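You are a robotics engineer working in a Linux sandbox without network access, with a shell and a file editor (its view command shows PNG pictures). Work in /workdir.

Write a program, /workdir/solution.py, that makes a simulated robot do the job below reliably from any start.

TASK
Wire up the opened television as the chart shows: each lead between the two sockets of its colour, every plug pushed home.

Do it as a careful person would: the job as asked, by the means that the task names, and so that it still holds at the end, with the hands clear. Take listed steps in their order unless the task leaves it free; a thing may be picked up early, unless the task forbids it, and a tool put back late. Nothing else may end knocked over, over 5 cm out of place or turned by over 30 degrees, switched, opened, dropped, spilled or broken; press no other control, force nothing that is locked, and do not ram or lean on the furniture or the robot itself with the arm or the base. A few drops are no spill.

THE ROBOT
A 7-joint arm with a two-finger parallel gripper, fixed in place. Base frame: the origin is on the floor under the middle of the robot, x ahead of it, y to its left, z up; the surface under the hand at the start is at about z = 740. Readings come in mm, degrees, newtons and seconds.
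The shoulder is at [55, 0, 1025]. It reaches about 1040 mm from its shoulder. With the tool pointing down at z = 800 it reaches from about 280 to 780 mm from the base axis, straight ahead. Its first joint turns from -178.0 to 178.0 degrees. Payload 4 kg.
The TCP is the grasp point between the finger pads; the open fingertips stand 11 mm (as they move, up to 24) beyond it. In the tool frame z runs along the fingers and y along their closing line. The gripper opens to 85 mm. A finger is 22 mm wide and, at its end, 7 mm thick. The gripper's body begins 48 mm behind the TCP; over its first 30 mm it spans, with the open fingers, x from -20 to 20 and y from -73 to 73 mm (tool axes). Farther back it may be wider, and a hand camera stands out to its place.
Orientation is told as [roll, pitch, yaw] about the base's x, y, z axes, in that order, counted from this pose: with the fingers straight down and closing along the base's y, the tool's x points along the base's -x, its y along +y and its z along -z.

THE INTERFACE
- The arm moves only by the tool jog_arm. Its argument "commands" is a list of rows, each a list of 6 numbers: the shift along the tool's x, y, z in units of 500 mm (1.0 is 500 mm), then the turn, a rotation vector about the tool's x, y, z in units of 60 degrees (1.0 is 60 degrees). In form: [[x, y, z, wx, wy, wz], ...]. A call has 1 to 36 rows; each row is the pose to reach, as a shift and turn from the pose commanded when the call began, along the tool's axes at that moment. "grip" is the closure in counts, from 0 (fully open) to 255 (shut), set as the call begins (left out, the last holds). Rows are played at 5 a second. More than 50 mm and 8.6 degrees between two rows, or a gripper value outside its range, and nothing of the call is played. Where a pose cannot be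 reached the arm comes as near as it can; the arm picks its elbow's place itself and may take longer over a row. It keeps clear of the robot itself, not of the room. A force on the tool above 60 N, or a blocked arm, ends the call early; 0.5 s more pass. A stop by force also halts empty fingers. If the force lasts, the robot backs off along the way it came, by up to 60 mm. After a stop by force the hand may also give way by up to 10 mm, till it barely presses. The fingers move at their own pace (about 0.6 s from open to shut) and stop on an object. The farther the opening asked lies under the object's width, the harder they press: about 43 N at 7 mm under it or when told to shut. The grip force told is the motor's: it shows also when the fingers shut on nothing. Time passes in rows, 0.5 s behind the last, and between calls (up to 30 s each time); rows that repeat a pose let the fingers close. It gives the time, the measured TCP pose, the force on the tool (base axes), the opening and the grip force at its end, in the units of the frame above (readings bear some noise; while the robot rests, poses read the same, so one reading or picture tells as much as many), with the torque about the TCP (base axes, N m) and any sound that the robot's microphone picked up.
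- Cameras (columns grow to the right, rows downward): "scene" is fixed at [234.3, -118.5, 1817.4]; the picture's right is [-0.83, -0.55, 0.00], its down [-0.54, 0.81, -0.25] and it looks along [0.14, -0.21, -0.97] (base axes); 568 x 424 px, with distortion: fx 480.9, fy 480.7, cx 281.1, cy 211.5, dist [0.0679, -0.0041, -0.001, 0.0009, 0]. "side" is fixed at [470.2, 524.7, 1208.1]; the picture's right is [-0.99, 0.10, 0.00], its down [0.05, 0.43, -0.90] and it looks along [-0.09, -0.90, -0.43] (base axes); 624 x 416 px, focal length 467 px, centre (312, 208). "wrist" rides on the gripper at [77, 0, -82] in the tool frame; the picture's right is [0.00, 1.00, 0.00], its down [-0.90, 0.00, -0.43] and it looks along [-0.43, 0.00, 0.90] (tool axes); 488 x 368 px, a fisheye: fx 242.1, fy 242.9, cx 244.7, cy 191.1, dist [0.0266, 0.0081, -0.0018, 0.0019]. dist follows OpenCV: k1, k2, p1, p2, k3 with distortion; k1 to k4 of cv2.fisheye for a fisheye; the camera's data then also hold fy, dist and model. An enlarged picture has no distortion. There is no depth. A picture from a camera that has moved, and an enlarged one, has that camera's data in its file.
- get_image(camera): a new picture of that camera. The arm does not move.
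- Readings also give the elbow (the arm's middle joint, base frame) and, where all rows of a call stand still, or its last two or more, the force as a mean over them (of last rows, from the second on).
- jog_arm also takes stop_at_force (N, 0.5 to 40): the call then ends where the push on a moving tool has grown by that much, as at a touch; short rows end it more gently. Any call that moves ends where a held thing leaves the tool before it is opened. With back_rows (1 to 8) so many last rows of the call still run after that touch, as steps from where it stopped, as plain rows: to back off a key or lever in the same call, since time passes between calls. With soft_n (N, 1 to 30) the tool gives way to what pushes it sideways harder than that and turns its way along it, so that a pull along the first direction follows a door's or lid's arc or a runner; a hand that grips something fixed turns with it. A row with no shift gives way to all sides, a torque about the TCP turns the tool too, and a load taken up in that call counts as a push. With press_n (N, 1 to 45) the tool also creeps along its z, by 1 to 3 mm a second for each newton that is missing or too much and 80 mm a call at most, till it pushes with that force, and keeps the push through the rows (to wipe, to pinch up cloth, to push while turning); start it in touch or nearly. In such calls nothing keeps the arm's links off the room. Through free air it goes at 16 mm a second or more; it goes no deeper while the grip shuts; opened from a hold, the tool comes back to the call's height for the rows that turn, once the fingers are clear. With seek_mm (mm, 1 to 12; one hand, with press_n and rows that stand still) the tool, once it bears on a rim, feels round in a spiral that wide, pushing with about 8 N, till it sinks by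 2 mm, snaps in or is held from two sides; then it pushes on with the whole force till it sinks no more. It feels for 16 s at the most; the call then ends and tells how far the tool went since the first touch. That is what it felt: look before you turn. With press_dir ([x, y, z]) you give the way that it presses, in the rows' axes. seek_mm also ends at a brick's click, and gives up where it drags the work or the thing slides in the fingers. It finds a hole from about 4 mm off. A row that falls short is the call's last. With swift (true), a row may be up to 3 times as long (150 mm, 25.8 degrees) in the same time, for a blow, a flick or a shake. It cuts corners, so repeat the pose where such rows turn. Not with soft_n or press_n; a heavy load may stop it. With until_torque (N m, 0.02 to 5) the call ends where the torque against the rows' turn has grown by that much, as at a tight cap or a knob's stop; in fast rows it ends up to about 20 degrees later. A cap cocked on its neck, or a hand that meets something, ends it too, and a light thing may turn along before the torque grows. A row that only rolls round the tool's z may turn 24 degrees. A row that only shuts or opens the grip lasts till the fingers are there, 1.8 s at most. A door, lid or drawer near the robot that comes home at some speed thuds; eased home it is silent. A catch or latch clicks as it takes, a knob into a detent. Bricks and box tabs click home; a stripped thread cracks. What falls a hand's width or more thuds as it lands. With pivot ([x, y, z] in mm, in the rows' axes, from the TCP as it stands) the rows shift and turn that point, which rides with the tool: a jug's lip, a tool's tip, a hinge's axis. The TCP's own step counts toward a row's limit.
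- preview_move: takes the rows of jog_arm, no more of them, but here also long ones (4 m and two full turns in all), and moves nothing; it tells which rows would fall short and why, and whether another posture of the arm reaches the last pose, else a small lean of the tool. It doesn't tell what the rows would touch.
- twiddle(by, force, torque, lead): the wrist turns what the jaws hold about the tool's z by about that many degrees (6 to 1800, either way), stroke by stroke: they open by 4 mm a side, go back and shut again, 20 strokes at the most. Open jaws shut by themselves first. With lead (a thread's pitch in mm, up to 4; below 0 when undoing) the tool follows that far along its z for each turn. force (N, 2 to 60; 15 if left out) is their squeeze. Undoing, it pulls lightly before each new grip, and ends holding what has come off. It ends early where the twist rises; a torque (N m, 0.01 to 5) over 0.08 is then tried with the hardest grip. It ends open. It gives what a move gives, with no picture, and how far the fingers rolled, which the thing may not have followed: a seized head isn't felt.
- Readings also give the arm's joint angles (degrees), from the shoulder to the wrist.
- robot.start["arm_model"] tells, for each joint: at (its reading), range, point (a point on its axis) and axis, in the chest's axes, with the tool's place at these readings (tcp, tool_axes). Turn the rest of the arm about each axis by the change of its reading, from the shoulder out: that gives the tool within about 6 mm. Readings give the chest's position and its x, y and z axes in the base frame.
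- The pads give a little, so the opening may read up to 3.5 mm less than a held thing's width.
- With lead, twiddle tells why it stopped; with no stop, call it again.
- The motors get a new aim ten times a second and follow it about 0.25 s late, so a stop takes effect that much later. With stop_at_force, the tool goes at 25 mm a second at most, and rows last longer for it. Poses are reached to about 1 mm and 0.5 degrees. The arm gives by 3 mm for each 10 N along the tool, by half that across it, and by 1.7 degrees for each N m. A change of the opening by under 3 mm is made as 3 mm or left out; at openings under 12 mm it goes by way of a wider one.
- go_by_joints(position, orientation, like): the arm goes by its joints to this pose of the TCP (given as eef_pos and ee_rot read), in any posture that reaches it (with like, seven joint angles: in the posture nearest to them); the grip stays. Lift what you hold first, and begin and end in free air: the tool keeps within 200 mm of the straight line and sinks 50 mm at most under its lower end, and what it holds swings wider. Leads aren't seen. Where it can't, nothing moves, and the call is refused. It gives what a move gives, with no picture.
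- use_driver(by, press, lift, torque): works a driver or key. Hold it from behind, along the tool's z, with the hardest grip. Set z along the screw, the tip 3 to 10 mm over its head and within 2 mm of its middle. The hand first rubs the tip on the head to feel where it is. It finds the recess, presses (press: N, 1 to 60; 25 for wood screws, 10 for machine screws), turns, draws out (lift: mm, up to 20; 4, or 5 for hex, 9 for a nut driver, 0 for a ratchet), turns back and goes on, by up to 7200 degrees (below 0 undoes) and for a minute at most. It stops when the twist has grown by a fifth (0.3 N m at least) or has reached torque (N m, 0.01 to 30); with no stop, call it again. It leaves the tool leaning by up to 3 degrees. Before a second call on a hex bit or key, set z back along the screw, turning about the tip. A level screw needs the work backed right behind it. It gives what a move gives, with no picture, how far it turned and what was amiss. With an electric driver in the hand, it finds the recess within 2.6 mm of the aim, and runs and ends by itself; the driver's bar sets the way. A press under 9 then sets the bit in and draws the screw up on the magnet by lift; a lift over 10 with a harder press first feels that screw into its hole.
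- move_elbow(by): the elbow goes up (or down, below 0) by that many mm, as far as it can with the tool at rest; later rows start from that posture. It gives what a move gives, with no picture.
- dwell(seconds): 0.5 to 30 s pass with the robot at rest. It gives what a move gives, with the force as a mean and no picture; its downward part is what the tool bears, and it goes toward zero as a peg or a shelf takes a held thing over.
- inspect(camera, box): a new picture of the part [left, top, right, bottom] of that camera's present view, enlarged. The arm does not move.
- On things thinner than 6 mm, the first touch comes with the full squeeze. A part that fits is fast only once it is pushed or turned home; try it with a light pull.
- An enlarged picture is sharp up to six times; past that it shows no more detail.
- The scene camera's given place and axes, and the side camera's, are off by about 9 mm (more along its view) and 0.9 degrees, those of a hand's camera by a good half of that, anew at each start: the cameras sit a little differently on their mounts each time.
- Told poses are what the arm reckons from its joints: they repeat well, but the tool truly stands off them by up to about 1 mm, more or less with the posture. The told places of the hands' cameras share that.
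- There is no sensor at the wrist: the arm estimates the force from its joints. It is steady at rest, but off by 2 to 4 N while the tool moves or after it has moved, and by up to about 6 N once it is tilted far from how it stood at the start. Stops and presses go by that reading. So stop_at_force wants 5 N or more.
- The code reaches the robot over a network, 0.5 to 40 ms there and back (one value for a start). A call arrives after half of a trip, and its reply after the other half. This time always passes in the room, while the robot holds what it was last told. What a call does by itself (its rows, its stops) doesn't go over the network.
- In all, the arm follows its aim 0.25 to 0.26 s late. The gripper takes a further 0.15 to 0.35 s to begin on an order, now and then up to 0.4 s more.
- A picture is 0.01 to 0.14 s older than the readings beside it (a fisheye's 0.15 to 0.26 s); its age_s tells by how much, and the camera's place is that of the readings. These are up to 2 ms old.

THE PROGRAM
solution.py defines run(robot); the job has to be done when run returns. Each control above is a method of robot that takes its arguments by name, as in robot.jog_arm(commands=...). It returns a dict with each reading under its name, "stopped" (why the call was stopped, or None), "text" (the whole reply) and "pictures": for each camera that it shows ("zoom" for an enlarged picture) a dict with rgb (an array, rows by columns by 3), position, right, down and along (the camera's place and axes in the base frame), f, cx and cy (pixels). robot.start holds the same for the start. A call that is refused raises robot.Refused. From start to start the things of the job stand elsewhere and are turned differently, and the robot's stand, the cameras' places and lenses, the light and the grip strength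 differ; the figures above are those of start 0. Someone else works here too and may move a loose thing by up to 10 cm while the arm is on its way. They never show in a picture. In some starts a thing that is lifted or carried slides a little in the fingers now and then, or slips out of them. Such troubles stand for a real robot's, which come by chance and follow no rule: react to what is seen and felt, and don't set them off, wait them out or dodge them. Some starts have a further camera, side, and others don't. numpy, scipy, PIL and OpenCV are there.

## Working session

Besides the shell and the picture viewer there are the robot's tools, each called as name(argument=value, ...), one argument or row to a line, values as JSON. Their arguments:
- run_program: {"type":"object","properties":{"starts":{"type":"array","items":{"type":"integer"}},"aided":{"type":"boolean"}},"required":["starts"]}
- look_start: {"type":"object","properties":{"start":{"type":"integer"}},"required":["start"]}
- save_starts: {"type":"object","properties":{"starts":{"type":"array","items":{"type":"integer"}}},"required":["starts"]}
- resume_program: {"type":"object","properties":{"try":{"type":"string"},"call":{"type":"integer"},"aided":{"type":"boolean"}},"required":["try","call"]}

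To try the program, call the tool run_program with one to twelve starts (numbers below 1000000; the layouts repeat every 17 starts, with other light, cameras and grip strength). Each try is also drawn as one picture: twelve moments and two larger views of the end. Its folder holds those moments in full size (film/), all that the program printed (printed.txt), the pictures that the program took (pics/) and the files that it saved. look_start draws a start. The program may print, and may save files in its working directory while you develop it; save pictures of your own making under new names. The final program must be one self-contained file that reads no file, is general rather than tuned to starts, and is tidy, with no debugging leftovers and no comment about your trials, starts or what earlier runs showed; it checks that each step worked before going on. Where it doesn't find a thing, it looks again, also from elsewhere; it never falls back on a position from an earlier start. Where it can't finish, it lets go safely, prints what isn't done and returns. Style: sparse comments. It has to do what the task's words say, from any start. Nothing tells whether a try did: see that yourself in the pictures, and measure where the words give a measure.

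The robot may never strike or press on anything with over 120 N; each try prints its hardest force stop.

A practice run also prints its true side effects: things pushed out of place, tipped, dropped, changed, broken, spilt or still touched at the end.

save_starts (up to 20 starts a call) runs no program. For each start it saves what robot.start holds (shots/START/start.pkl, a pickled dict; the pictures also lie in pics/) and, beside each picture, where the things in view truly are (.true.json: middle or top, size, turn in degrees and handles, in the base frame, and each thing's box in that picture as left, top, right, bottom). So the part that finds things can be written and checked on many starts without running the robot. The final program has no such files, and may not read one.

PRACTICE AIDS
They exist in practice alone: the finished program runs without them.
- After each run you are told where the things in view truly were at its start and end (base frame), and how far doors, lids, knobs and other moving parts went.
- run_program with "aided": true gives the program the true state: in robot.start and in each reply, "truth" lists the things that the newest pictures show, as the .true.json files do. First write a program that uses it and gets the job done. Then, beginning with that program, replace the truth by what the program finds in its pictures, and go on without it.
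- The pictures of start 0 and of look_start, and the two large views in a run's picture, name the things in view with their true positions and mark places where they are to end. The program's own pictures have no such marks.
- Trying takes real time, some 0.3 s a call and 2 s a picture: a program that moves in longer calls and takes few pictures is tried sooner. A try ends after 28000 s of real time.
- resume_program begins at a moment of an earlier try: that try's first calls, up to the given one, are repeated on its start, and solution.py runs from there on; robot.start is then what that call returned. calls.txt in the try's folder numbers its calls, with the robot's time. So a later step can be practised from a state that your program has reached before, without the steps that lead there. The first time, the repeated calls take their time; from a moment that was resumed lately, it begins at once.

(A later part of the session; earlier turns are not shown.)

```bash
cd /workdir && cat src/h_job.py
```

```text
class Mishap(Exception):
    """A step did not work and is to be tried anew."""


# Where to look for loose plugs: the middle and the half sizes of each zone, and the plugs' height there.
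INSIDE = ((0, 0), (230, 260), 8)
BESIDE = [((50, side * 400), (270, 240), TABLE + 7) for side in (1, -1)]
BEYOND = [((100, side * 620), (300, 260), TABLE + 7) for side in (1, -1)]


class Job:
    def __init__(self, robot):
        self.arm, self.tv, self.home = Arm(robot), None, set()
        self.tries, self.misses, self.holding = collections.Counter(), [], None

    def height(self, z):
        return self.tv.p[2] + z

    def facing(self, x, y, z, yaw):
        return self.tv * Pose([x, y, z], turn(yaw))

    def seat(self, side, colour):
        return self.tv * socket_pose(side, colour)

    def overhang(self, side, colour):
        """Where the free end of a lead comes to lie when it has been laid across from the other socket."""
        return self.facing(socket_pose(-side, colour).p[0], side * (SPAN - FACE + SHOULDER), 17, 90 * side)

    def plan(self, colour, plug, bumps=np.zeros((0, 4))):
        return plan_grasp(self.arm, self.tv, colour, plug, bumps, self.home)

    def first_side(self, colour):
        """The socket to begin with, so that the free end comes to lie clear of tall parts."""
        return min(ROWS, key=lambda side: max(self.plan(colour, self.overhang(-side, colour).shift(y=drift)).cost
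                                              for drift in (-12, 0, 12)) - 2 * side)

    def ends_home(self, colour):
        return sum((side, colour) in self.home for side in ROWS)

    def doubt(self, colour, plug):
        return sum(c == colour and np.linalg.norm(p - plug.p) < 15 for c, p in self.misses)

    def survey(self, zone, colours):
        """The loose leads in a zone."""
        arm, tv, ((x, y), half, level) = self.arm, self.tv, zone
        arm.travel(arm.drawn_in(self.facing(x - 50, y * 0.88, level + 293, 180)), self.height(170), rest=2, opening=85)
        arm.raise_elbow()
        view = arm.look(tv.out([0.6 * x, y, level]), 230 if y else 250)

        def free(colour, X):
            q = tv.into(X)
            on_top = (np.abs(q[..., 0]) < 170) & (np.abs(q[..., 1]) < 218)
            allowed = (q[..., 0] > -190) & (~on_top | (zone is INSIDE))
            if colour == 'blue':
                allowed &= (np.abs(np.abs(q[..., :2]) - CLAMP) > 22).any(-1)
            for side in ROWS:
                q = self.seat(side, colour).into(X)
                start = BACK - 6 if (side, colour) in self.home else SHOULDER - 1
                allowed &= ~((np.abs(q[..., 1]) < 17) & (q[..., 0] > start) & (q[..., 0] < SHOULDER + SOCKET_DEPTH + 3))
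            return allowed

        leads = []
        for colour in colours:
            found = spot_plugs(view, colour, tv.shift(x, y, level), half, lambda X: free(colour, X))
            found = [(score - 0.2 * self.doubt(colour, plug), plug) for score, plug in found if self.doubt(colour, plug) < 3]
            if found:
                found.sort(key=lambda f: -f[0])
                leads.append(Lead(view, colour, found[:1] if self.ends_home(colour) else found, self.height(level - 4)))
        return leads

    def measure(self, colour, guess, spread):
        """Looks at a plug from above, on either side, and from behind."""
        arm, views, yaw = self.arm, [], guess.angles()[0]
        for distance, slant, aside in ((165, 0, 40), (165, 0, -40), (185, 30, 0)):
            pose = vantage(guess.p, yaw, distance, slant, 0, aside)
            arm.travel(arm.drawn_in(pose.lift(max(0, self.height(55) - pose.p[2]))), self.height(70), rest=2,
                       opening=WIDTH[colour] + 12)
            views.append(arm.look(guess.p, 26 + spread))
        points = lattice(Pose(guess.p, turn(yaw)), spread, spread, np.arange(-0.8 * spread, spread, 1.5), 1.5)
        rotations = [turn(yaw + a, b, c) for a in range(-24, 25, 8) for b in (-12, 0, 12, 24) for c in (-25, 0, 25, 90)]
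        fits = [(score, *fit_plug(views, pose, colour)) for score, pose in search_plug(views, colour, points, rotations, 6)]
        score, plug, agreement = max(fits, key=lambda fit: fit[0] + fit[2])
        if score < 0.55 or agreement < 0.45:
            self.misses.append((colour, guess.p))
            raise Mishap('the %s plug is not where it was seen' % colour)
        return plug

    def take(self, colour, plug, grasp):
        """Grips a plug; gives its pose in the hand."""
        arm = self.arm
        if grasp.hand.into(plug.p)[2] < -28:
            self.misses.append((colour, plug.p))
            raise Mishap('there is no room for the fingers beside the %s plug' % colour)
        self.tries[colour] += 1
        arm.travel(grasp.hand.shift(z=28), self.height(60), speed=25, opening=grasp.opening)
        arm.move(grasp.hand, speed=5, rest=1, stop_at_force=12)
        short = grasp.hand.into(arm.pose.p)[2]
        if arm.pose.into(plug.p)[2] < -28.5 or not arm.near(grasp.hand.shift(z=short), 3, 3):
            self.misses.append((colour, plug.p))
            raise Mishap('the fingers met something beside the %s plug' % colour)
        if short > 1.5:
            arm.move(arm.pose.shift(z=1 if arm.stopped else short), rest=1)
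        arm.grip(0)
        if not -3 < arm.gap - WIDTH[colour] < 3.5:
            self.misses.append((colour, plug.p))
            raise Mishap('the fingers did not close on the %s plug' % colour)
        self.holding = colour
        seen = arm.pose.inverse() * plug
        _, pitch, roll = seen.angles()
        askew = max(arm.gap - WIDTH[colour] - 0.2, 0) * 5
        return Pose(seen.p * [1, 0, 1], turn(0, pitch, np.clip(roll, -askew, askew)))

    def held(self, colour, hold, view=None, seated=False):
        """Checks how the plug sits between the fingers."""
        view = view or self.arm.look((self.arm.pose * hold).p, 28)
        hold, agreement = fit_held(view, hold, colour, 8, seated)
        if agreement < 0.3:
            raise Mishap('the %s plug sits badly in the fingers' % colour)
        return hold

    def carry(self, colour, *goals, **options):
        if not self.arm.move(*goals, **options) or self.arm.gap < WIDTH[colour] - 4:
            raise Mishap('the %s plug was lost or caught on the way' % colour)

    def let_go(self, rise=45):
        self.holding = None
        self.arm.grip(self.arm.gap + 7)
        self.arm.move(self.arm.pose.shift(z=20), self.arm.pose.lift(rise), speed=12, rest=1)

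    def put_down(self):
        """Lowers whatever the hand still holds, lets go and rises."""
        arm = self.arm
        if self.holding and arm.gap > 6:
            under = arm.pose.out(np.vstack([hand_points(arm.gap), grid(Pose([7.5, 0, -26]), 14, 8, 4).reshape(-1, 3)]))
            room = 600 - intrusion(self.tv, under - 600 * UP, np.zeros((0, 4)), self.home)
            if room > 3:
                arm.move(arm.pose.lift(2 - room), speed=5, stop_at_force=8)
        self.let_go(max(45, self.height(90) - arm.pose.p[2]))

    def set_aside(self, colour, plug, hold, bumps):
        """Lays a held plug down where the fingers can get at it better."""
        flat = Pose(np.r_[plug.p[:2], self.height(TABLE + HALF_HEIGHT)], turn(plug.angles()[0]))
        places = [flat.shift(x, y) for x in (0, -12, 15) for y in (-45, 45, -25, 25)]
        place = min(places, key=lambda p: self.plan(colour, p, bumps).cost + max(0, -150 - self.tv.into(p.p)[0]))
        place = self.arm.leaned(place.lift(2) * hold.inverse())
        self.carry(colour, self.arm.pose.lift(14), place.lift(16), place, speed=8, rest=1)
        self.let_go()

    def lift(self, colour, hold, towards):
        """Peels the lead off the table till it hangs free."""
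        arm, start = self.arm, self.arm.pose
        way = unit((towards - start.p) * [1, 1, 0])
        level = turn(start.angles()[0]) @ hold.R.T
        places = self.tv.into([start.p + along * way + up * UP for along, up in arc()[1:]])
        places[:, 0] = np.minimum(places[:, 0], max(self.tv.into(start.p)[0], 90))
        places[:, 2] = np.minimum(places[:, 2], CARRY)
        x, y, _ = places[-1]
        poses = [arm.drawn_in(Pose(self.tv.out(p), level)) for p in [*places, (x, y, CARRY), (min(x, 20), y, CARRY)]]
        self.carry(colour, start.lift(10), *poses, speed=30)

    def lay(self, colour, hold, side):
        """Brings the hanging lead over the television and lays it across, its held plug before the socket."""
        front = self.seat(side, colour).shift(x=-STANDOFF)
        plugs = [front.shift(4 - along, 0, up) for along, up in arc()[:1:-1]] + [front.shift(-1, 0, 26)]
        x, y, _ = self.tv.into(plugs[0].p)
        above = [self.facing(at, y, CARRY - DEPTH, 90 * side) for at in (min(x, 0), x)]
        self.carry(colour, *[plug * hold.inverse() for plug in above], speed=35, rest=3)
        self.carry(colour, *[plug * hold.inverse() for plug in plugs], speed=16)

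    def press(self, way, newtons, rows, tip=None):
        """Pushes along that way, rocking about the plug's tip if that is given; gives how far the hand has come."""
        options = dict(press_n=newtons, press_dir=(FLIP @ self.arm.pose.R.T @ way).tolist())
        poses = [self.arm.pose] * rows
        if tip is not None:
            rocks = ((0, -2, 0), (2, -2, 1), (0, 0, 1.5), (-2, 1, 0), (0, 0, -1.5), (2, -2, -1), (-2, -2, 0), (0, -1, 0))
            poses[:0] = [(self.arm.pose * tip).nudge([0, 0, 0, *rock]) * tip.inverse() for rock in rocks]
            poses[len(rocks):] = [poses[len(rocks) - 1]] * rows
        self.arm.play(poses, **options)
        return self.arm.pose.p @ way

    def push_in(self, seat, hold, forces):
        """Pushes until the nose has sunk in; gives where it touched and how far it went from there."""
        way = seat.R[:, 0]
        touch = self.press(way, 6, 5)
        contact = seat.into((self.arm.pose * hold).out([TIP, 0, 0]))[0] - SHOULDER
        travel = self.press(way, 26, 6) - touch
        for newtons in forces:
            if travel < 5.3:
                travel = self.press(way, newtons, 4, hold.shift(TIP)) - touch
        return contact, self.press(way, 2, 4) - touch

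    def insert(self, colour, hold, side):
        """Lines the held plug up with its socket and pushes it in, harder and off centre only if it must."""
        arm, seat, travel = self.arm, self.seat(side, colour), 0
        for attempt, (aside, up) in enumerate(((0, 0), (0, 0), (0, 1.5), (0, -1.5), (1.2, 0), (-1.2, 0), (0, 0))):
            self.carry(colour, seat.shift(-STANDOFF) * hold.inverse(), speed=5, rest=2, stop_at_force=12)
            view = arm.look(seat.out([-5, 0, 0]), 30)
            hold = self.held(colour, hold, view)
            found, agreement = fit_socket(view, seat, colour, arm.pose * hold)
            if agreement > 0.45:
                seat = found
            if not (-27 < hold.p[2] < -12 and 2 < hold.p[0] < 15):
                break
            self.carry(colour, seat.shift(SHOULDER - TIP - 2, aside, up + 0.2) * hold.inverse(), speed=4, rest=2)
            contact, travel = self.push_in(seat, hold, (26, 33, 42)[:1 + (attempt > 0) + (attempt > 5)])
            slip = (self.held(colour, hold, seated=True).p - hold.p)[0] / 0.6
            travel += min(slip + 0.7, 0)
            if travel > 3.5:
                break
            if abs(contact - 0.3) > 2:
                # The touch tells the plug's distance from the camera, which the picture leaves open.
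                sight = hold.p - CAMERA
                hold = Pose(hold.p - sight * np.clip(contact - 0.3, -4, 4) / sight[0], hold.R)
            arm.move(arm.pose.shift(x=-5), speed=3, rest=1)
        if travel <= 3.5:
            raise Mishap('the %s plug does not go in' % colour)
        self.let_go()
        self.secure(side, colour)

    def gape(self, side, colour):
        arm, seat = self.arm, self.seat(side, colour)
        arm.travel(arm.drawn_in(vantage(seat.p, seat.angles()[0], 155, 0)), self.height(70), speed=30, rest=2)
        return fit_joint(arm.look(seat.p, 32), seat, colour)

    def secure(self, side, colour):
        """Looks whether a plug is home and pushes it again if it is not quite."""
        seat = self.seat(side, colour)
        self.home.discard((side, colour))
        gape = self.gape(side, colour)
        for newtons in (33, 38, 44):
            if gape is None or not (0.9 if newtons < 35 else 1.2) < gape < 6:
                break
            plug = seat.shift(-gape)
            hold = self.take(colour, plug, self.plan(colour, plug))
            self.press(seat.R[:, 0], newtons, 5, hold.shift(TIP))
            self.press(seat.R[:, 0], 2, 4)
            self.let_go()
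            gape = self.gape(side, colour)
        if gape is None or gape > 1.2:
            raise Mishap('the %s plug is not home' % colour)
        self.home.add((side, colour))

    def begin(self, leads):
        """Takes the lead that comes away most easily and plugs in one end."""
        options = []
        for lead in leads:
            bumps = np.vstack([np.zeros((0, 4))] + [other.bumps() for other in leads if other is not lead])
            for k, plug in enumerate(lead.plugs):
                cost = self.plan(lead.colour, plug, bumps).cost + 40 * lead.covered
                options.append((cost + 2 * self.tries[lead.colour] + 10 * self.doubt(lead.colour, plug), lead, k, bumps))
        _, lead, k, bumps = min(options, key=lambda option: option[0])
        colour, on_table = lead.colour, abs(self.tv.into(lead.plugs[k].p)[1]) > 218
        plug = self.measure(colour, lead.plugs[k], 12 if on_table else 20)
        hold = self.take(colour, plug, self.plan(colour, plug, bumps))
        if on_table and hold.p[2] < -DEPTH - 4.8:
            return self.set_aside(colour, plug, hold, bumps)
        hold, side = self.held(colour, hold), self.first_side(colour)
        self.lift(colour, hold, lead.plugs[1 - k].p if len(lead.plugs) > 1 else plug.out([-SPAN, 0, 0]))
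        self.lay(colour, hold, side)
        self.insert(colour, hold, side)

    def locate(self, side, colour):
        """The free end of a lead whose other end is home."""
        guess = self.overhang(side, colour)
        if self.doubt(colour, guess) < 2:
            with contextlib.suppress(Mishap):
                return self.measure(colour, guess, 20)
        for zone in [INSIDE] + BESIDE:
            for lead in self.survey(zone, [colour]):
                if np.linalg.norm(lead.plugs[0].p - self.seat(-side, colour).p) < SPAN + 30:
                    return self.measure(colour, lead.plugs[0], 20)
        raise Mishap('the free end of the %s lead is not to be seen' % colour)

    def finish(self, colour):
        """Plugs in the second end of a lead."""
        arm, side = self.arm, 1 if (-1, colour) in self.home else -1
        self.tries[colour] += 1
        plug = self.locate(side, colour)
        hold = self.held(colour, self.take(colour, plug, self.plan(colour, plug)))
        slack = unit((self.seat(-side, colour).p - plug.p) * [1, 1, 0])
        high = Pose(np.r_[(plug.p + 25 * slack)[:2], self.height(36)], turn(plug.angles()[0]))
        front = self.seat(side, colour).shift(-STANDOFF, 0, 26)
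        self.carry(colour, Pose(arm.pose.p + 6 * slack + 14 * UP, arm.pose.R), high * hold.inverse(),
                   front * hold.inverse(), speed=12)
        self.insert(colour, hold, side)

    def review(self):
        for side, colour in sorted(self.home, key=lambda socket: tuple(socket_pose(*socket).p[1::-1])):
            self.secure(side, colour)

    def step(self, zones):
        """Does the next thing that is to be done; False if there is none."""
        pending = sorted((c for c in WIDTH if self.ends_home(c) < 2 and self.tries[c] < 20), key=lambda c: self.tries[c])
        half_done = [c for c in pending if self.ends_home(c)]
        loose = [c for c in pending if not self.ends_home(c)]
        if half_done and (self.tries[half_done[0]] < 10 or not loose):
            self.finish(half_done[0])
            return True
        for least in (1.15, 0.8) if loose else ():
            for zone in list(zones):
                leads = [lead for lead in self.survey(zone, loose) if lead.clarity > least]
                if leads:
                    zones.sort(key=lambda other: other is not zone)
                    self.begin(leads)
                    return True
        self.tries.update(dict.fromkeys(loose, 10))
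        return bool(pending)

    def work(self):
        self.tv, zones = find_television(self.arm), BESIDE + [INSIDE] + BEYOND
        for _ in range(80):
            try:
                if not self.step(zones):
                    return self.review()
            except Mishap as mishap:
                print('Trying again:', mishap)
                self.put_down()
```

```bash
cd /workdir && cat src/b_tv.py src/f_setup.py src/g_plan.py src/d_leads.py
```

```text
def match_television(view, frame, reach, step, yaws):
    """Slides and turns the boards' colour pattern over the view; gives the score and the pose."""
    uv = view.project(grid(frame, reach + 260, reach + 260, step))
    maps = {c: sample(view.share(c), uv) for c in ('blue', 'amber', 'green', 'grey')}
    best = (-1.0, frame)
    for yaw in yaws:
        cells = grid(Pose(np.zeros(3), turn(-yaw)), 260, 260, step)
        shapes = {c: np.zeros(cells.shape[:2], np.float32) for c in maps}
        for c, x0, x1, y0, y1 in BOARDS:
            shapes[c] += (ramp(np.minimum(cells[..., 0] - x0, x1 - cells[..., 0]), -step / 2, step / 2)
                          * ramp(np.minimum(cells[..., 1] - y0, y1 - cells[..., 1]), -step / 2, step / 2))
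        score = np.prod([np.maximum(cv2.matchTemplate(maps[c], shapes[c] / shapes[c].sum(), cv2.TM_CCORR), 0) + 0.02
                         for c in maps], 0) ** 0.25
        i, j = np.unravel_index(score.argmax(), score.shape)
        if score[i, j] > best[0]:
            best = (score[i, j], frame * Pose([i * step - reach, j * step - reach, 0], turn(yaw)))
    return best


def calibrate(pictures, tv):
    """Finds the hand camera's mounting error and the boards' height from print seen in several pictures."""
    sift, step, spots = cv2.SIFT_create(contrastThreshold=0.02), 0.5, []
    for picture in pictures:
        view = View(picture)
        uv = view.project(grid(tv, 150, 230, step)).astype(np.float32)
        flat = cv2.cvtColor(sample(view.rgb, uv), cv2.COLOR_RGB2GRAY)
        keys, codes = sift.detectAndCompute(flat, view.inside(uv, 6).astype(np.uint8))
        if len(keys) > 10:
            at = np.array([k.pt for k in keys], np.float32)
            spots.append((picture, at * step, sample(uv, at[None])[0], codes))
    pairs = []
    for i, a in enumerate(spots):
        for j, b in enumerate(spots[:i]):
            good = np.array([(m.queryIdx, m.trainIdx) for m, n in cv2.BFMatcher().knnMatch(a[3], b[3], k=2)
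                             if m.distance < 0.75 * n.distance
                             and np.linalg.norm(a[1][m.queryIdx] - b[1][m.trainIdx]) < 40])
            if len(good) > 8:
                good = good[::1 + len(good) // 120]
                pairs.append((i, j, a[2][good[:, 0]], b[2][good[:, 1]]))
    if len(pairs) < 5:
        return None

    def misfit(x):
        views = [View(s[0], x[:6]) for s in spots]
        gaps = [(views[i].ground(a, x[6]) - views[j].ground(b, x[6]))[:, :2].ravel() for i, j, a, b in pairs]
        return np.concatenate(gaps + [x[:3] / 20, x[3:6] / 2])

    x = np.r_[np.zeros(6), tv.p[2]]
    for loss, scale in (('soft_l1', 1.0), ('cauchy', 0.4)):
        fit = least_squares(misfit, x, loss=loss, f_scale=scale)
        x = fit.x
    return (x[:6], x[6]) if np.median(np.abs(fit.fun)) < 0.8 else None


def socket_pose(side, colour):
    """Pose of a plug that is home, in the television's frame."""
    return Pose([(3 - ROWS[side].index(colour)) * PITCH, side * (FACE - SHOULDER), MOUTH_Z], turn(90 * side))


SOCKETS = [(side, colour) for side in ROWS for colour in ROWS[side]]


def find_television(arm):
    """Finds the television, and on it the hand camera's mounting error."""
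    score, tv = match_television(View(arm.robot.start['pictures']['scene']), Pose([300, 0, 777]), 800, 10,
                                 np.arange(-180, 180, 6))
    arm.move(arm.pose.lift(max(1, 1080 - arm.pose.p[2])))
    places = [tv] + [Pose(turn(bearing) @ [480, 0, 0] + 777 * UP, turn(bearing)) for bearing in (0, -45, -90, 45, 90)]
    for place in places:
        arm.unwind(arm.drawn_in(Pose(place.out([-20, 0, 290]), place.R @ turn(180))))
        arm.hold_still(1)
        score, tv = match_television(arm.look(place.p, 300), place, 250, 8, np.arange(-180, 180, 5))
        if score > 0.45:
            break
    else:
        raise Trouble('the television was not found')
    for _ in range(3):
        yaw, pictures = tv.angles()[0], []
        for y, bearing, distance, slant, pitch, radius in (
                (0, 180, 370, 10, 0, 230), (150, 180, 270, 20, 0, 120), (-150, 180, 270, 20, 0, 120),
                (-130, 270, 270, 20, 20, 140), (-115, 270, 240, 50, -18, 135), (-150, 180, 270, 5, 15, 120),
                (130, 90, 270, 20, 20, 140), (115, 90, 240, 50, -18, 135)):
            point = tv.out([0, y, 0])
            arm.travel(arm.drawn_in(vantage(point, yaw + bearing, distance, slant, pitch)), tv.p[2] + 120, rest=2)
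            pictures.append((arm.look(point, radius), arm.picture)[1])
        found = calibrate(pictures, tv)
        if found is not None:
            arm.fix, tv.p[2] = found
            views = [View(picture, arm.fix) for picture in pictures]
            tv = match_television(views[0], tv, 30, 3, np.arange(-6, 6.1, 1))[1]
            tv, agreement = fit_mouths(views, tv)
            if agreement > 0.3:
                return tv
    raise Trouble('the sockets were not found')


class Lead:
    """A loose lead as one picture shows it."""

    def __init__(self, view, colour, found, level):
        self.colour, self.plugs, self.cord, self.covered = colour, [found[0][1]], np.zeros((0, 3)), 0.0
        best = found[0][0]
        for (score_a, a), (score_b, b) in itertools.combinations(found[:4], 2):
            if 45 < np.linalg.norm(a.p - b.p) < SPAN + 20:
                cord = trace_cord(view, colour, a, b, level)
                score = min(score_a, score_b) + ridge(view, colour, cord[None]).mean() - 0.4
                if score > best:
                    best, self.plugs, self.cord = score, [a, b], cord
        self.clarity = best
        if len(self.cord):
            line = np.vstack([self.cord, (self.cord[1:] + self.cord[:-1]) / 2]
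                             + [plug.out(np.linspace([BACK + 2, 0, 5], [TIP - 3, 0, 5], 20)) for plug in self.plugs])
            shares = {c: sample(view.share(c), view.project(line)[None])[0] for c in WIDTH}
            own = shares.pop(colour)
            self.covered = min(ramp(np.max(list(shares.values()), 0) - own, 0.2, 0.7).sum() / 3, 1.0)

    def bumps(self):
        """Rows of x, y, radius and top that cover the lead."""
        rows = [np.c_[self.cord[:, :2], np.full(len(self.cord), CORD + 1.5), self.cord[:, 2] + CORD]]
        for plug in self.plugs:
            half = WIDTH[self.colour] / 2 - 2
            X = grid(plug.shift(x=-2), 14, half, half / 2).reshape(-1, 3)
            rows.append(np.c_[X[:, :2], np.full(len(X), 4.0), X[:, 2] + HALF_HEIGHT])
        return np.vstack(rows)


def hand_points(opening):
    """Points on the underside of the fingers and of their links."""
    profile = [(-1, 0), (2, 0), (5, 0), (8, 0), (11, 4), (13, 8), (26, 38), (37, 40), (50, 62), (60, 85)]
    return np.array([[x, side * (opening / 2 + out), up - FINGERTIP] for out, up in profile for side in (-1, 1)
                     for x in np.linspace(-FINGER_HALF_WIDTH, FINGER_HALF_WIDTH, 7)])


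def intrusion(tv, X, bumps, home, gap=1.2):
    """How far these points must rise to be clear of the table, the television and the leads."""
    q, boxes = tv.into(X), list(PARTS)
    for side, colour in SOCKETS:
        x, half = socket_pose(side, colour).p[0], WIDTH[colour] / 2 + SOCKET_WALL
        front = FACE - (SHOULDER - BACK if (side, colour) in home else 0)
        boxes.append((x - half, x + half, *sorted((side * front, side * (FACE + SOCKET_DEPTH))), SOCKET_TOP))
    x0, x1, y0, y1, top = np.array(boxes, float).T[:, :, None]
    over = (q[:, 0] > x0 - 1) & (q[:, 0] < x1 + 1) & (q[:, 1] > y0 - 1) & (q[:, 1] < y1 + 1)
    depth = (np.where(over, top, TABLE) - q[:, 2]).max()
    bumps = bumps[np.linalg.norm(bumps[:, :2] - X[:, :2].mean(0), axis=1) < 60]
    over = np.linalg.norm(bumps[:, None, :2] - X[:, :2], axis=-1) < bumps[:, 2:3]
    return max(0.0, depth + gap, np.where(over, bumps[:, 3:] - X[:, 2], 0).max(initial=0))


Grasp = collections.namedtuple('Grasp', 'cost hand opening')


def plan_grasp(arm, tv, colour, plug, bumps, home):
    """The cheapest way to take a plug by its sides."""
    yaw, pitch, roll = plug.angles()
    options = []
    for tilt, room, ahead in itertools.product((0, -8, 8, -16, 16, -24, 24), (12, 8, 5), (7.5, 6, 9.5)):
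        R = arm.leaned(Pose(plug.p, turn(yaw, np.clip(pitch, -20, 30), np.clip(roll, -25, 25) + tilt)).shift(-ahead, 0, DEPTH)).R
        hand, opening = Pose(plug.p, R).shift(-ahead, 0, DEPTH), WIDTH[colour] + room
        points = np.vstack([hand_points(opening), hand_points(opening - room / 2 - 1)[:14]])
        rise = intrusion(tv, hand.out(points), bumps, home)
        hand = hand.shift(z=rise / R[2, 2])
        skew = abs((hand.inverse() * plug).angles()[2])
        x, y, _ = tv.into(hand.p)
        cost = (rise + 3 * max(rise - 7, 0) + 0.3 * skew + 0.012 * (12 - room) ** 2 + 0.03 * (12 - room)
                + 0.3 * abs(ahead - 7.5) + 6 * (rise > 4.2) + 4 * abs(arm.excess(hand, -4))
                + 0.15 * np.degrees(np.arccos(min(R[2, 2], 1.0))) + 20 * (x > 130 and abs(y) < 310)
                + 2 * ramp(abs(arm.twist(hand)), 100, 160) + 50 * (abs(arm.twist(hand)) > 168))
        options.append(Grasp(cost, hand, opening))
    return min(options, key=lambda option: option.cost)


def arc():
    """Where a held plug is, (towards the other plug, up), while the other one keeps its place on the ground."""
    angles = np.radians(np.linspace(0, 62, 9))
    radius = SPAN + TIP - 24 * (angles / angles[-1]) ** 2
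    return np.c_[SPAN + TIP - radius * np.cos(angles), radius * np.sin(angles)]


def corners(low, high):
    return np.array([[x, y, z] for x in (low[0], high[0]) for y in (low[1], high[1]) for z in (low[2], high[2])])


def plug_solids(colour):
    """Corner points of the nose, the body, the black cone and the first bit of cord."""
    half, turns = WIDTH[colour] / 2, np.radians(np.arange(0, 360, 45))
    hoop = np.c_[0 * turns, np.cos(turns), np.sin(turns)]
    end = BACK - RELIEF[2]
    return (corners((SHOULDER, NOSE_INSET - half, -NOSE_HALF_HEIGHT), (TIP, half - NOSE_INSET, NOSE_HALF_HEIGHT)),
            corners((BACK, -half, -HALF_HEIGHT), (SHOULDER, half, HALF_HEIGHT)),
            np.vstack([hoop * RELIEF[0] + [BACK, 0, 0], hoop * RELIEF[1] + [end, 0, 0]]),
            np.vstack([hoop * CORD + [end, 0, 0], hoop * CORD + [end - 9, 0, 0]]))


def stencils(solids, R, size):
    """Filters for the colour and for the black of a plug that is turned by R and seen along z."""
    labels = np.zeros((2 * size + 1, 2 * size + 1), np.uint8)
    for k in (range(4) if R[2, 0] > 0 else (3, 2, 1, 0)):
        points = np.round(((solids[k] @ R.T)[:, 1::-1] + size) * 16).astype(np.int32)
        cv2.fillConvexPoly(labels, cv2.convexHull(points), k + 1, shift=4)
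    rim = (cv2.dilate(((labels > 0) & (labels < 4)).astype(np.uint8), np.ones((7, 7), np.uint8)) > 0) & (labels == 0)
    nose, body, cone, cord = (labels == k for k in (1, 2, 3, 4))
    solid = body + 2.0 * nose + 1.5 * cord
    colour = solid / solid.sum() - (rim + 2.0 * cone) / (rim + 2.0 * cone).sum()
    black = 0.3 * (cone / max(cone.sum(), 15) - body / body.sum())
    return colour.astype(np.float32), black.astype(np.float32)


def search_plug(views, colour, points, rotations, keep=1):
    """Tries a plug at all these points, turned in all these ways; gives the best (score, pose) pairs."""
    centre, size, solids = points.mean(0), 30, plug_solids(colour)
    reach = int(np.linalg.norm(points - centre, axis=1).max() * 1.2) + 2
    scores = np.zeros((len(rotations), len(points)), np.float32)
    for view in views:
        sight = unit(centre - view.cam.p)
        right = unit(np.cross(view.cam.R[:, 1], sight))
        facing = Pose(centre, np.c_[right, np.cross(sight, right), sight])
        uv = view.project(grid(facing, reach + size, reach + size, 1.0))
        patches = [sample(view.share(c), uv) for c in (colour, 'black')]
        q, distance = facing.into(points), np.linalg.norm(centre - view.cam.p)
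        at = (q[:, 1::-1] * distance / (distance + q[:, 2:]) + reach)[None]
        for k, R in enumerate(rotations):
            found = sum(cv2.matchTemplate(patch, stencil, cv2.TM_CCORR)
                        for patch, stencil in zip(patches, stencils(solids, facing.R.T @ R, size)))
            scores[k] += sample(found, at)[0] / len(views)
    best = []
    for k in np.argsort(-scores.max(1)):
        pose = Pose(points[scores[k].argmax()], rotations[k])
        if len(best) < keep and all(apart(pose, other) > 4 for _, other in best):
            best.append((float(scores[k].max()), pose))
    return best


def apart(a, b):
    """How far a plug's corners move between two poses."""
    box = corners((BACK, -8, -HALF_HEIGHT), (TIP, 8, HALF_HEIGHT))
    return np.linalg.norm(a.out(box) - b.out(box), axis=1).max()


def lattice(frame, half_x, half_y, heights, step=1.0):
    return np.vstack([grid(frame, half_x, half_y, step, z).reshape(-1, 3) for z in heights])


def ridge(view, colour, lines):
    """How clearly a cord of that colour runs along each of the lines."""
    across = unit(np.cross(np.gradient(lines, axis=1), UP))
    left, on, right = (sample(view.share(colour), view.project(lines + d * across)) for d in (-6, 0, 6))
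    return (on - (left + right) / 2).mean(1)


def tail(view, colour, plug):
    """How clearly a cord leaves the plug."""
    s = np.arange(2.0, 36.0, 2.0)
    lines = [np.c_[BACK - RELIEF[2] - s, slope * s + bend * s * s, 0 * s]
             for slope in np.linspace(-0.3, 0.3, 9) for bend in np.linspace(-0.012, 0.012, 9)]
    return ridge(view, colour, plug.out(np.array(lines))).max()


def spot_plugs(view, colour, frame, half, allowed):
    """Plugs of a colour that lie about level at the height of the frame, the clearest first."""
    cells = grid(frame, *half, 1.5)
    disc = cv2.getStructuringElement(cv2.MORPH_ELLIPSE, (7, 7)).astype(np.float32)
    share = sample(view.share(colour), view.project(cells))
    fill = cv2.filter2D(share, -1, disc / disc.sum())
    fill = (fill > 0.75) * (cv2.GaussianBlur(share, (0, 0), 4) - cv2.GaussianBlur(share, (0, 0), 14)) * allowed(cells)
    found = []
    for _ in range(10):
        i, j = np.unravel_index(fill.argmax(), fill.shape)
        if fill[i, j] < 0.2:
            break
        cv2.circle(fill, (int(j), int(i)), 10, 0, -1)
        points = lattice(Pose(cells[i, j]), 8, 8, [0])
        score, pose = search_plug([view], colour, points, [turn(yaw) for yaw in range(0, 360, 8)])[0]
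        if score > 0.55 and all(np.linalg.norm(pose.p - other.p) > 12 for _, other in found):
            found.append((score + 0.5 * tail(view, colour, pose), pose))
    return sorted(found, key=lambda f: -f[0])


def trace_cord(view, colour, a, b, z):
    """Points along the cord between two plugs, as a smooth curve that keeps to its colour."""
    ends = [plug.out([BACK - RELIEF[2] - 2, 0, 0]) for plug in (a, b)]
    t = np.linspace(0, 1, 90)[:, None]
    curve = ((1 - t) ** 2 * ((1 + 2 * t) * ends[0] - 120 * t * a.R[:, 0])
             + t ** 2 * ((3 - 2 * t) * ends[1] - 120 * (1 - t) * b.R[:, 0]))
    curve[:, 2] = z + (curve[:, 2] - z) * np.abs(2 * t[:, 0] - 1) ** 4
    across, offsets = unit(np.cross(np.gradient(curve, axis=0), UP)), np.arange(-50, 50.1, 0.5)
    cells = curve[:, None] + offsets[None, :, None] * across[:, None]
    gain = cv2.GaussianBlur(sample(view.share(colour), view.project(cells)), (9, 1), 2.0)
    bend = 0.12 * (offsets[:, None] - offsets[None, :]) ** 2
    total, back = -0.05 * offsets ** 2, []
    for row in gain:
        options = total[None, :] - bend
        back.append(options.argmax(1))
        total = options.max(1) + row
    path = [(total - 0.05 * offsets ** 2).argmax()]
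    for step in back[:0:-1]:
        path.append(step[path[-1]])
    return cells[np.arange(len(cells)), path[::-1]]
```

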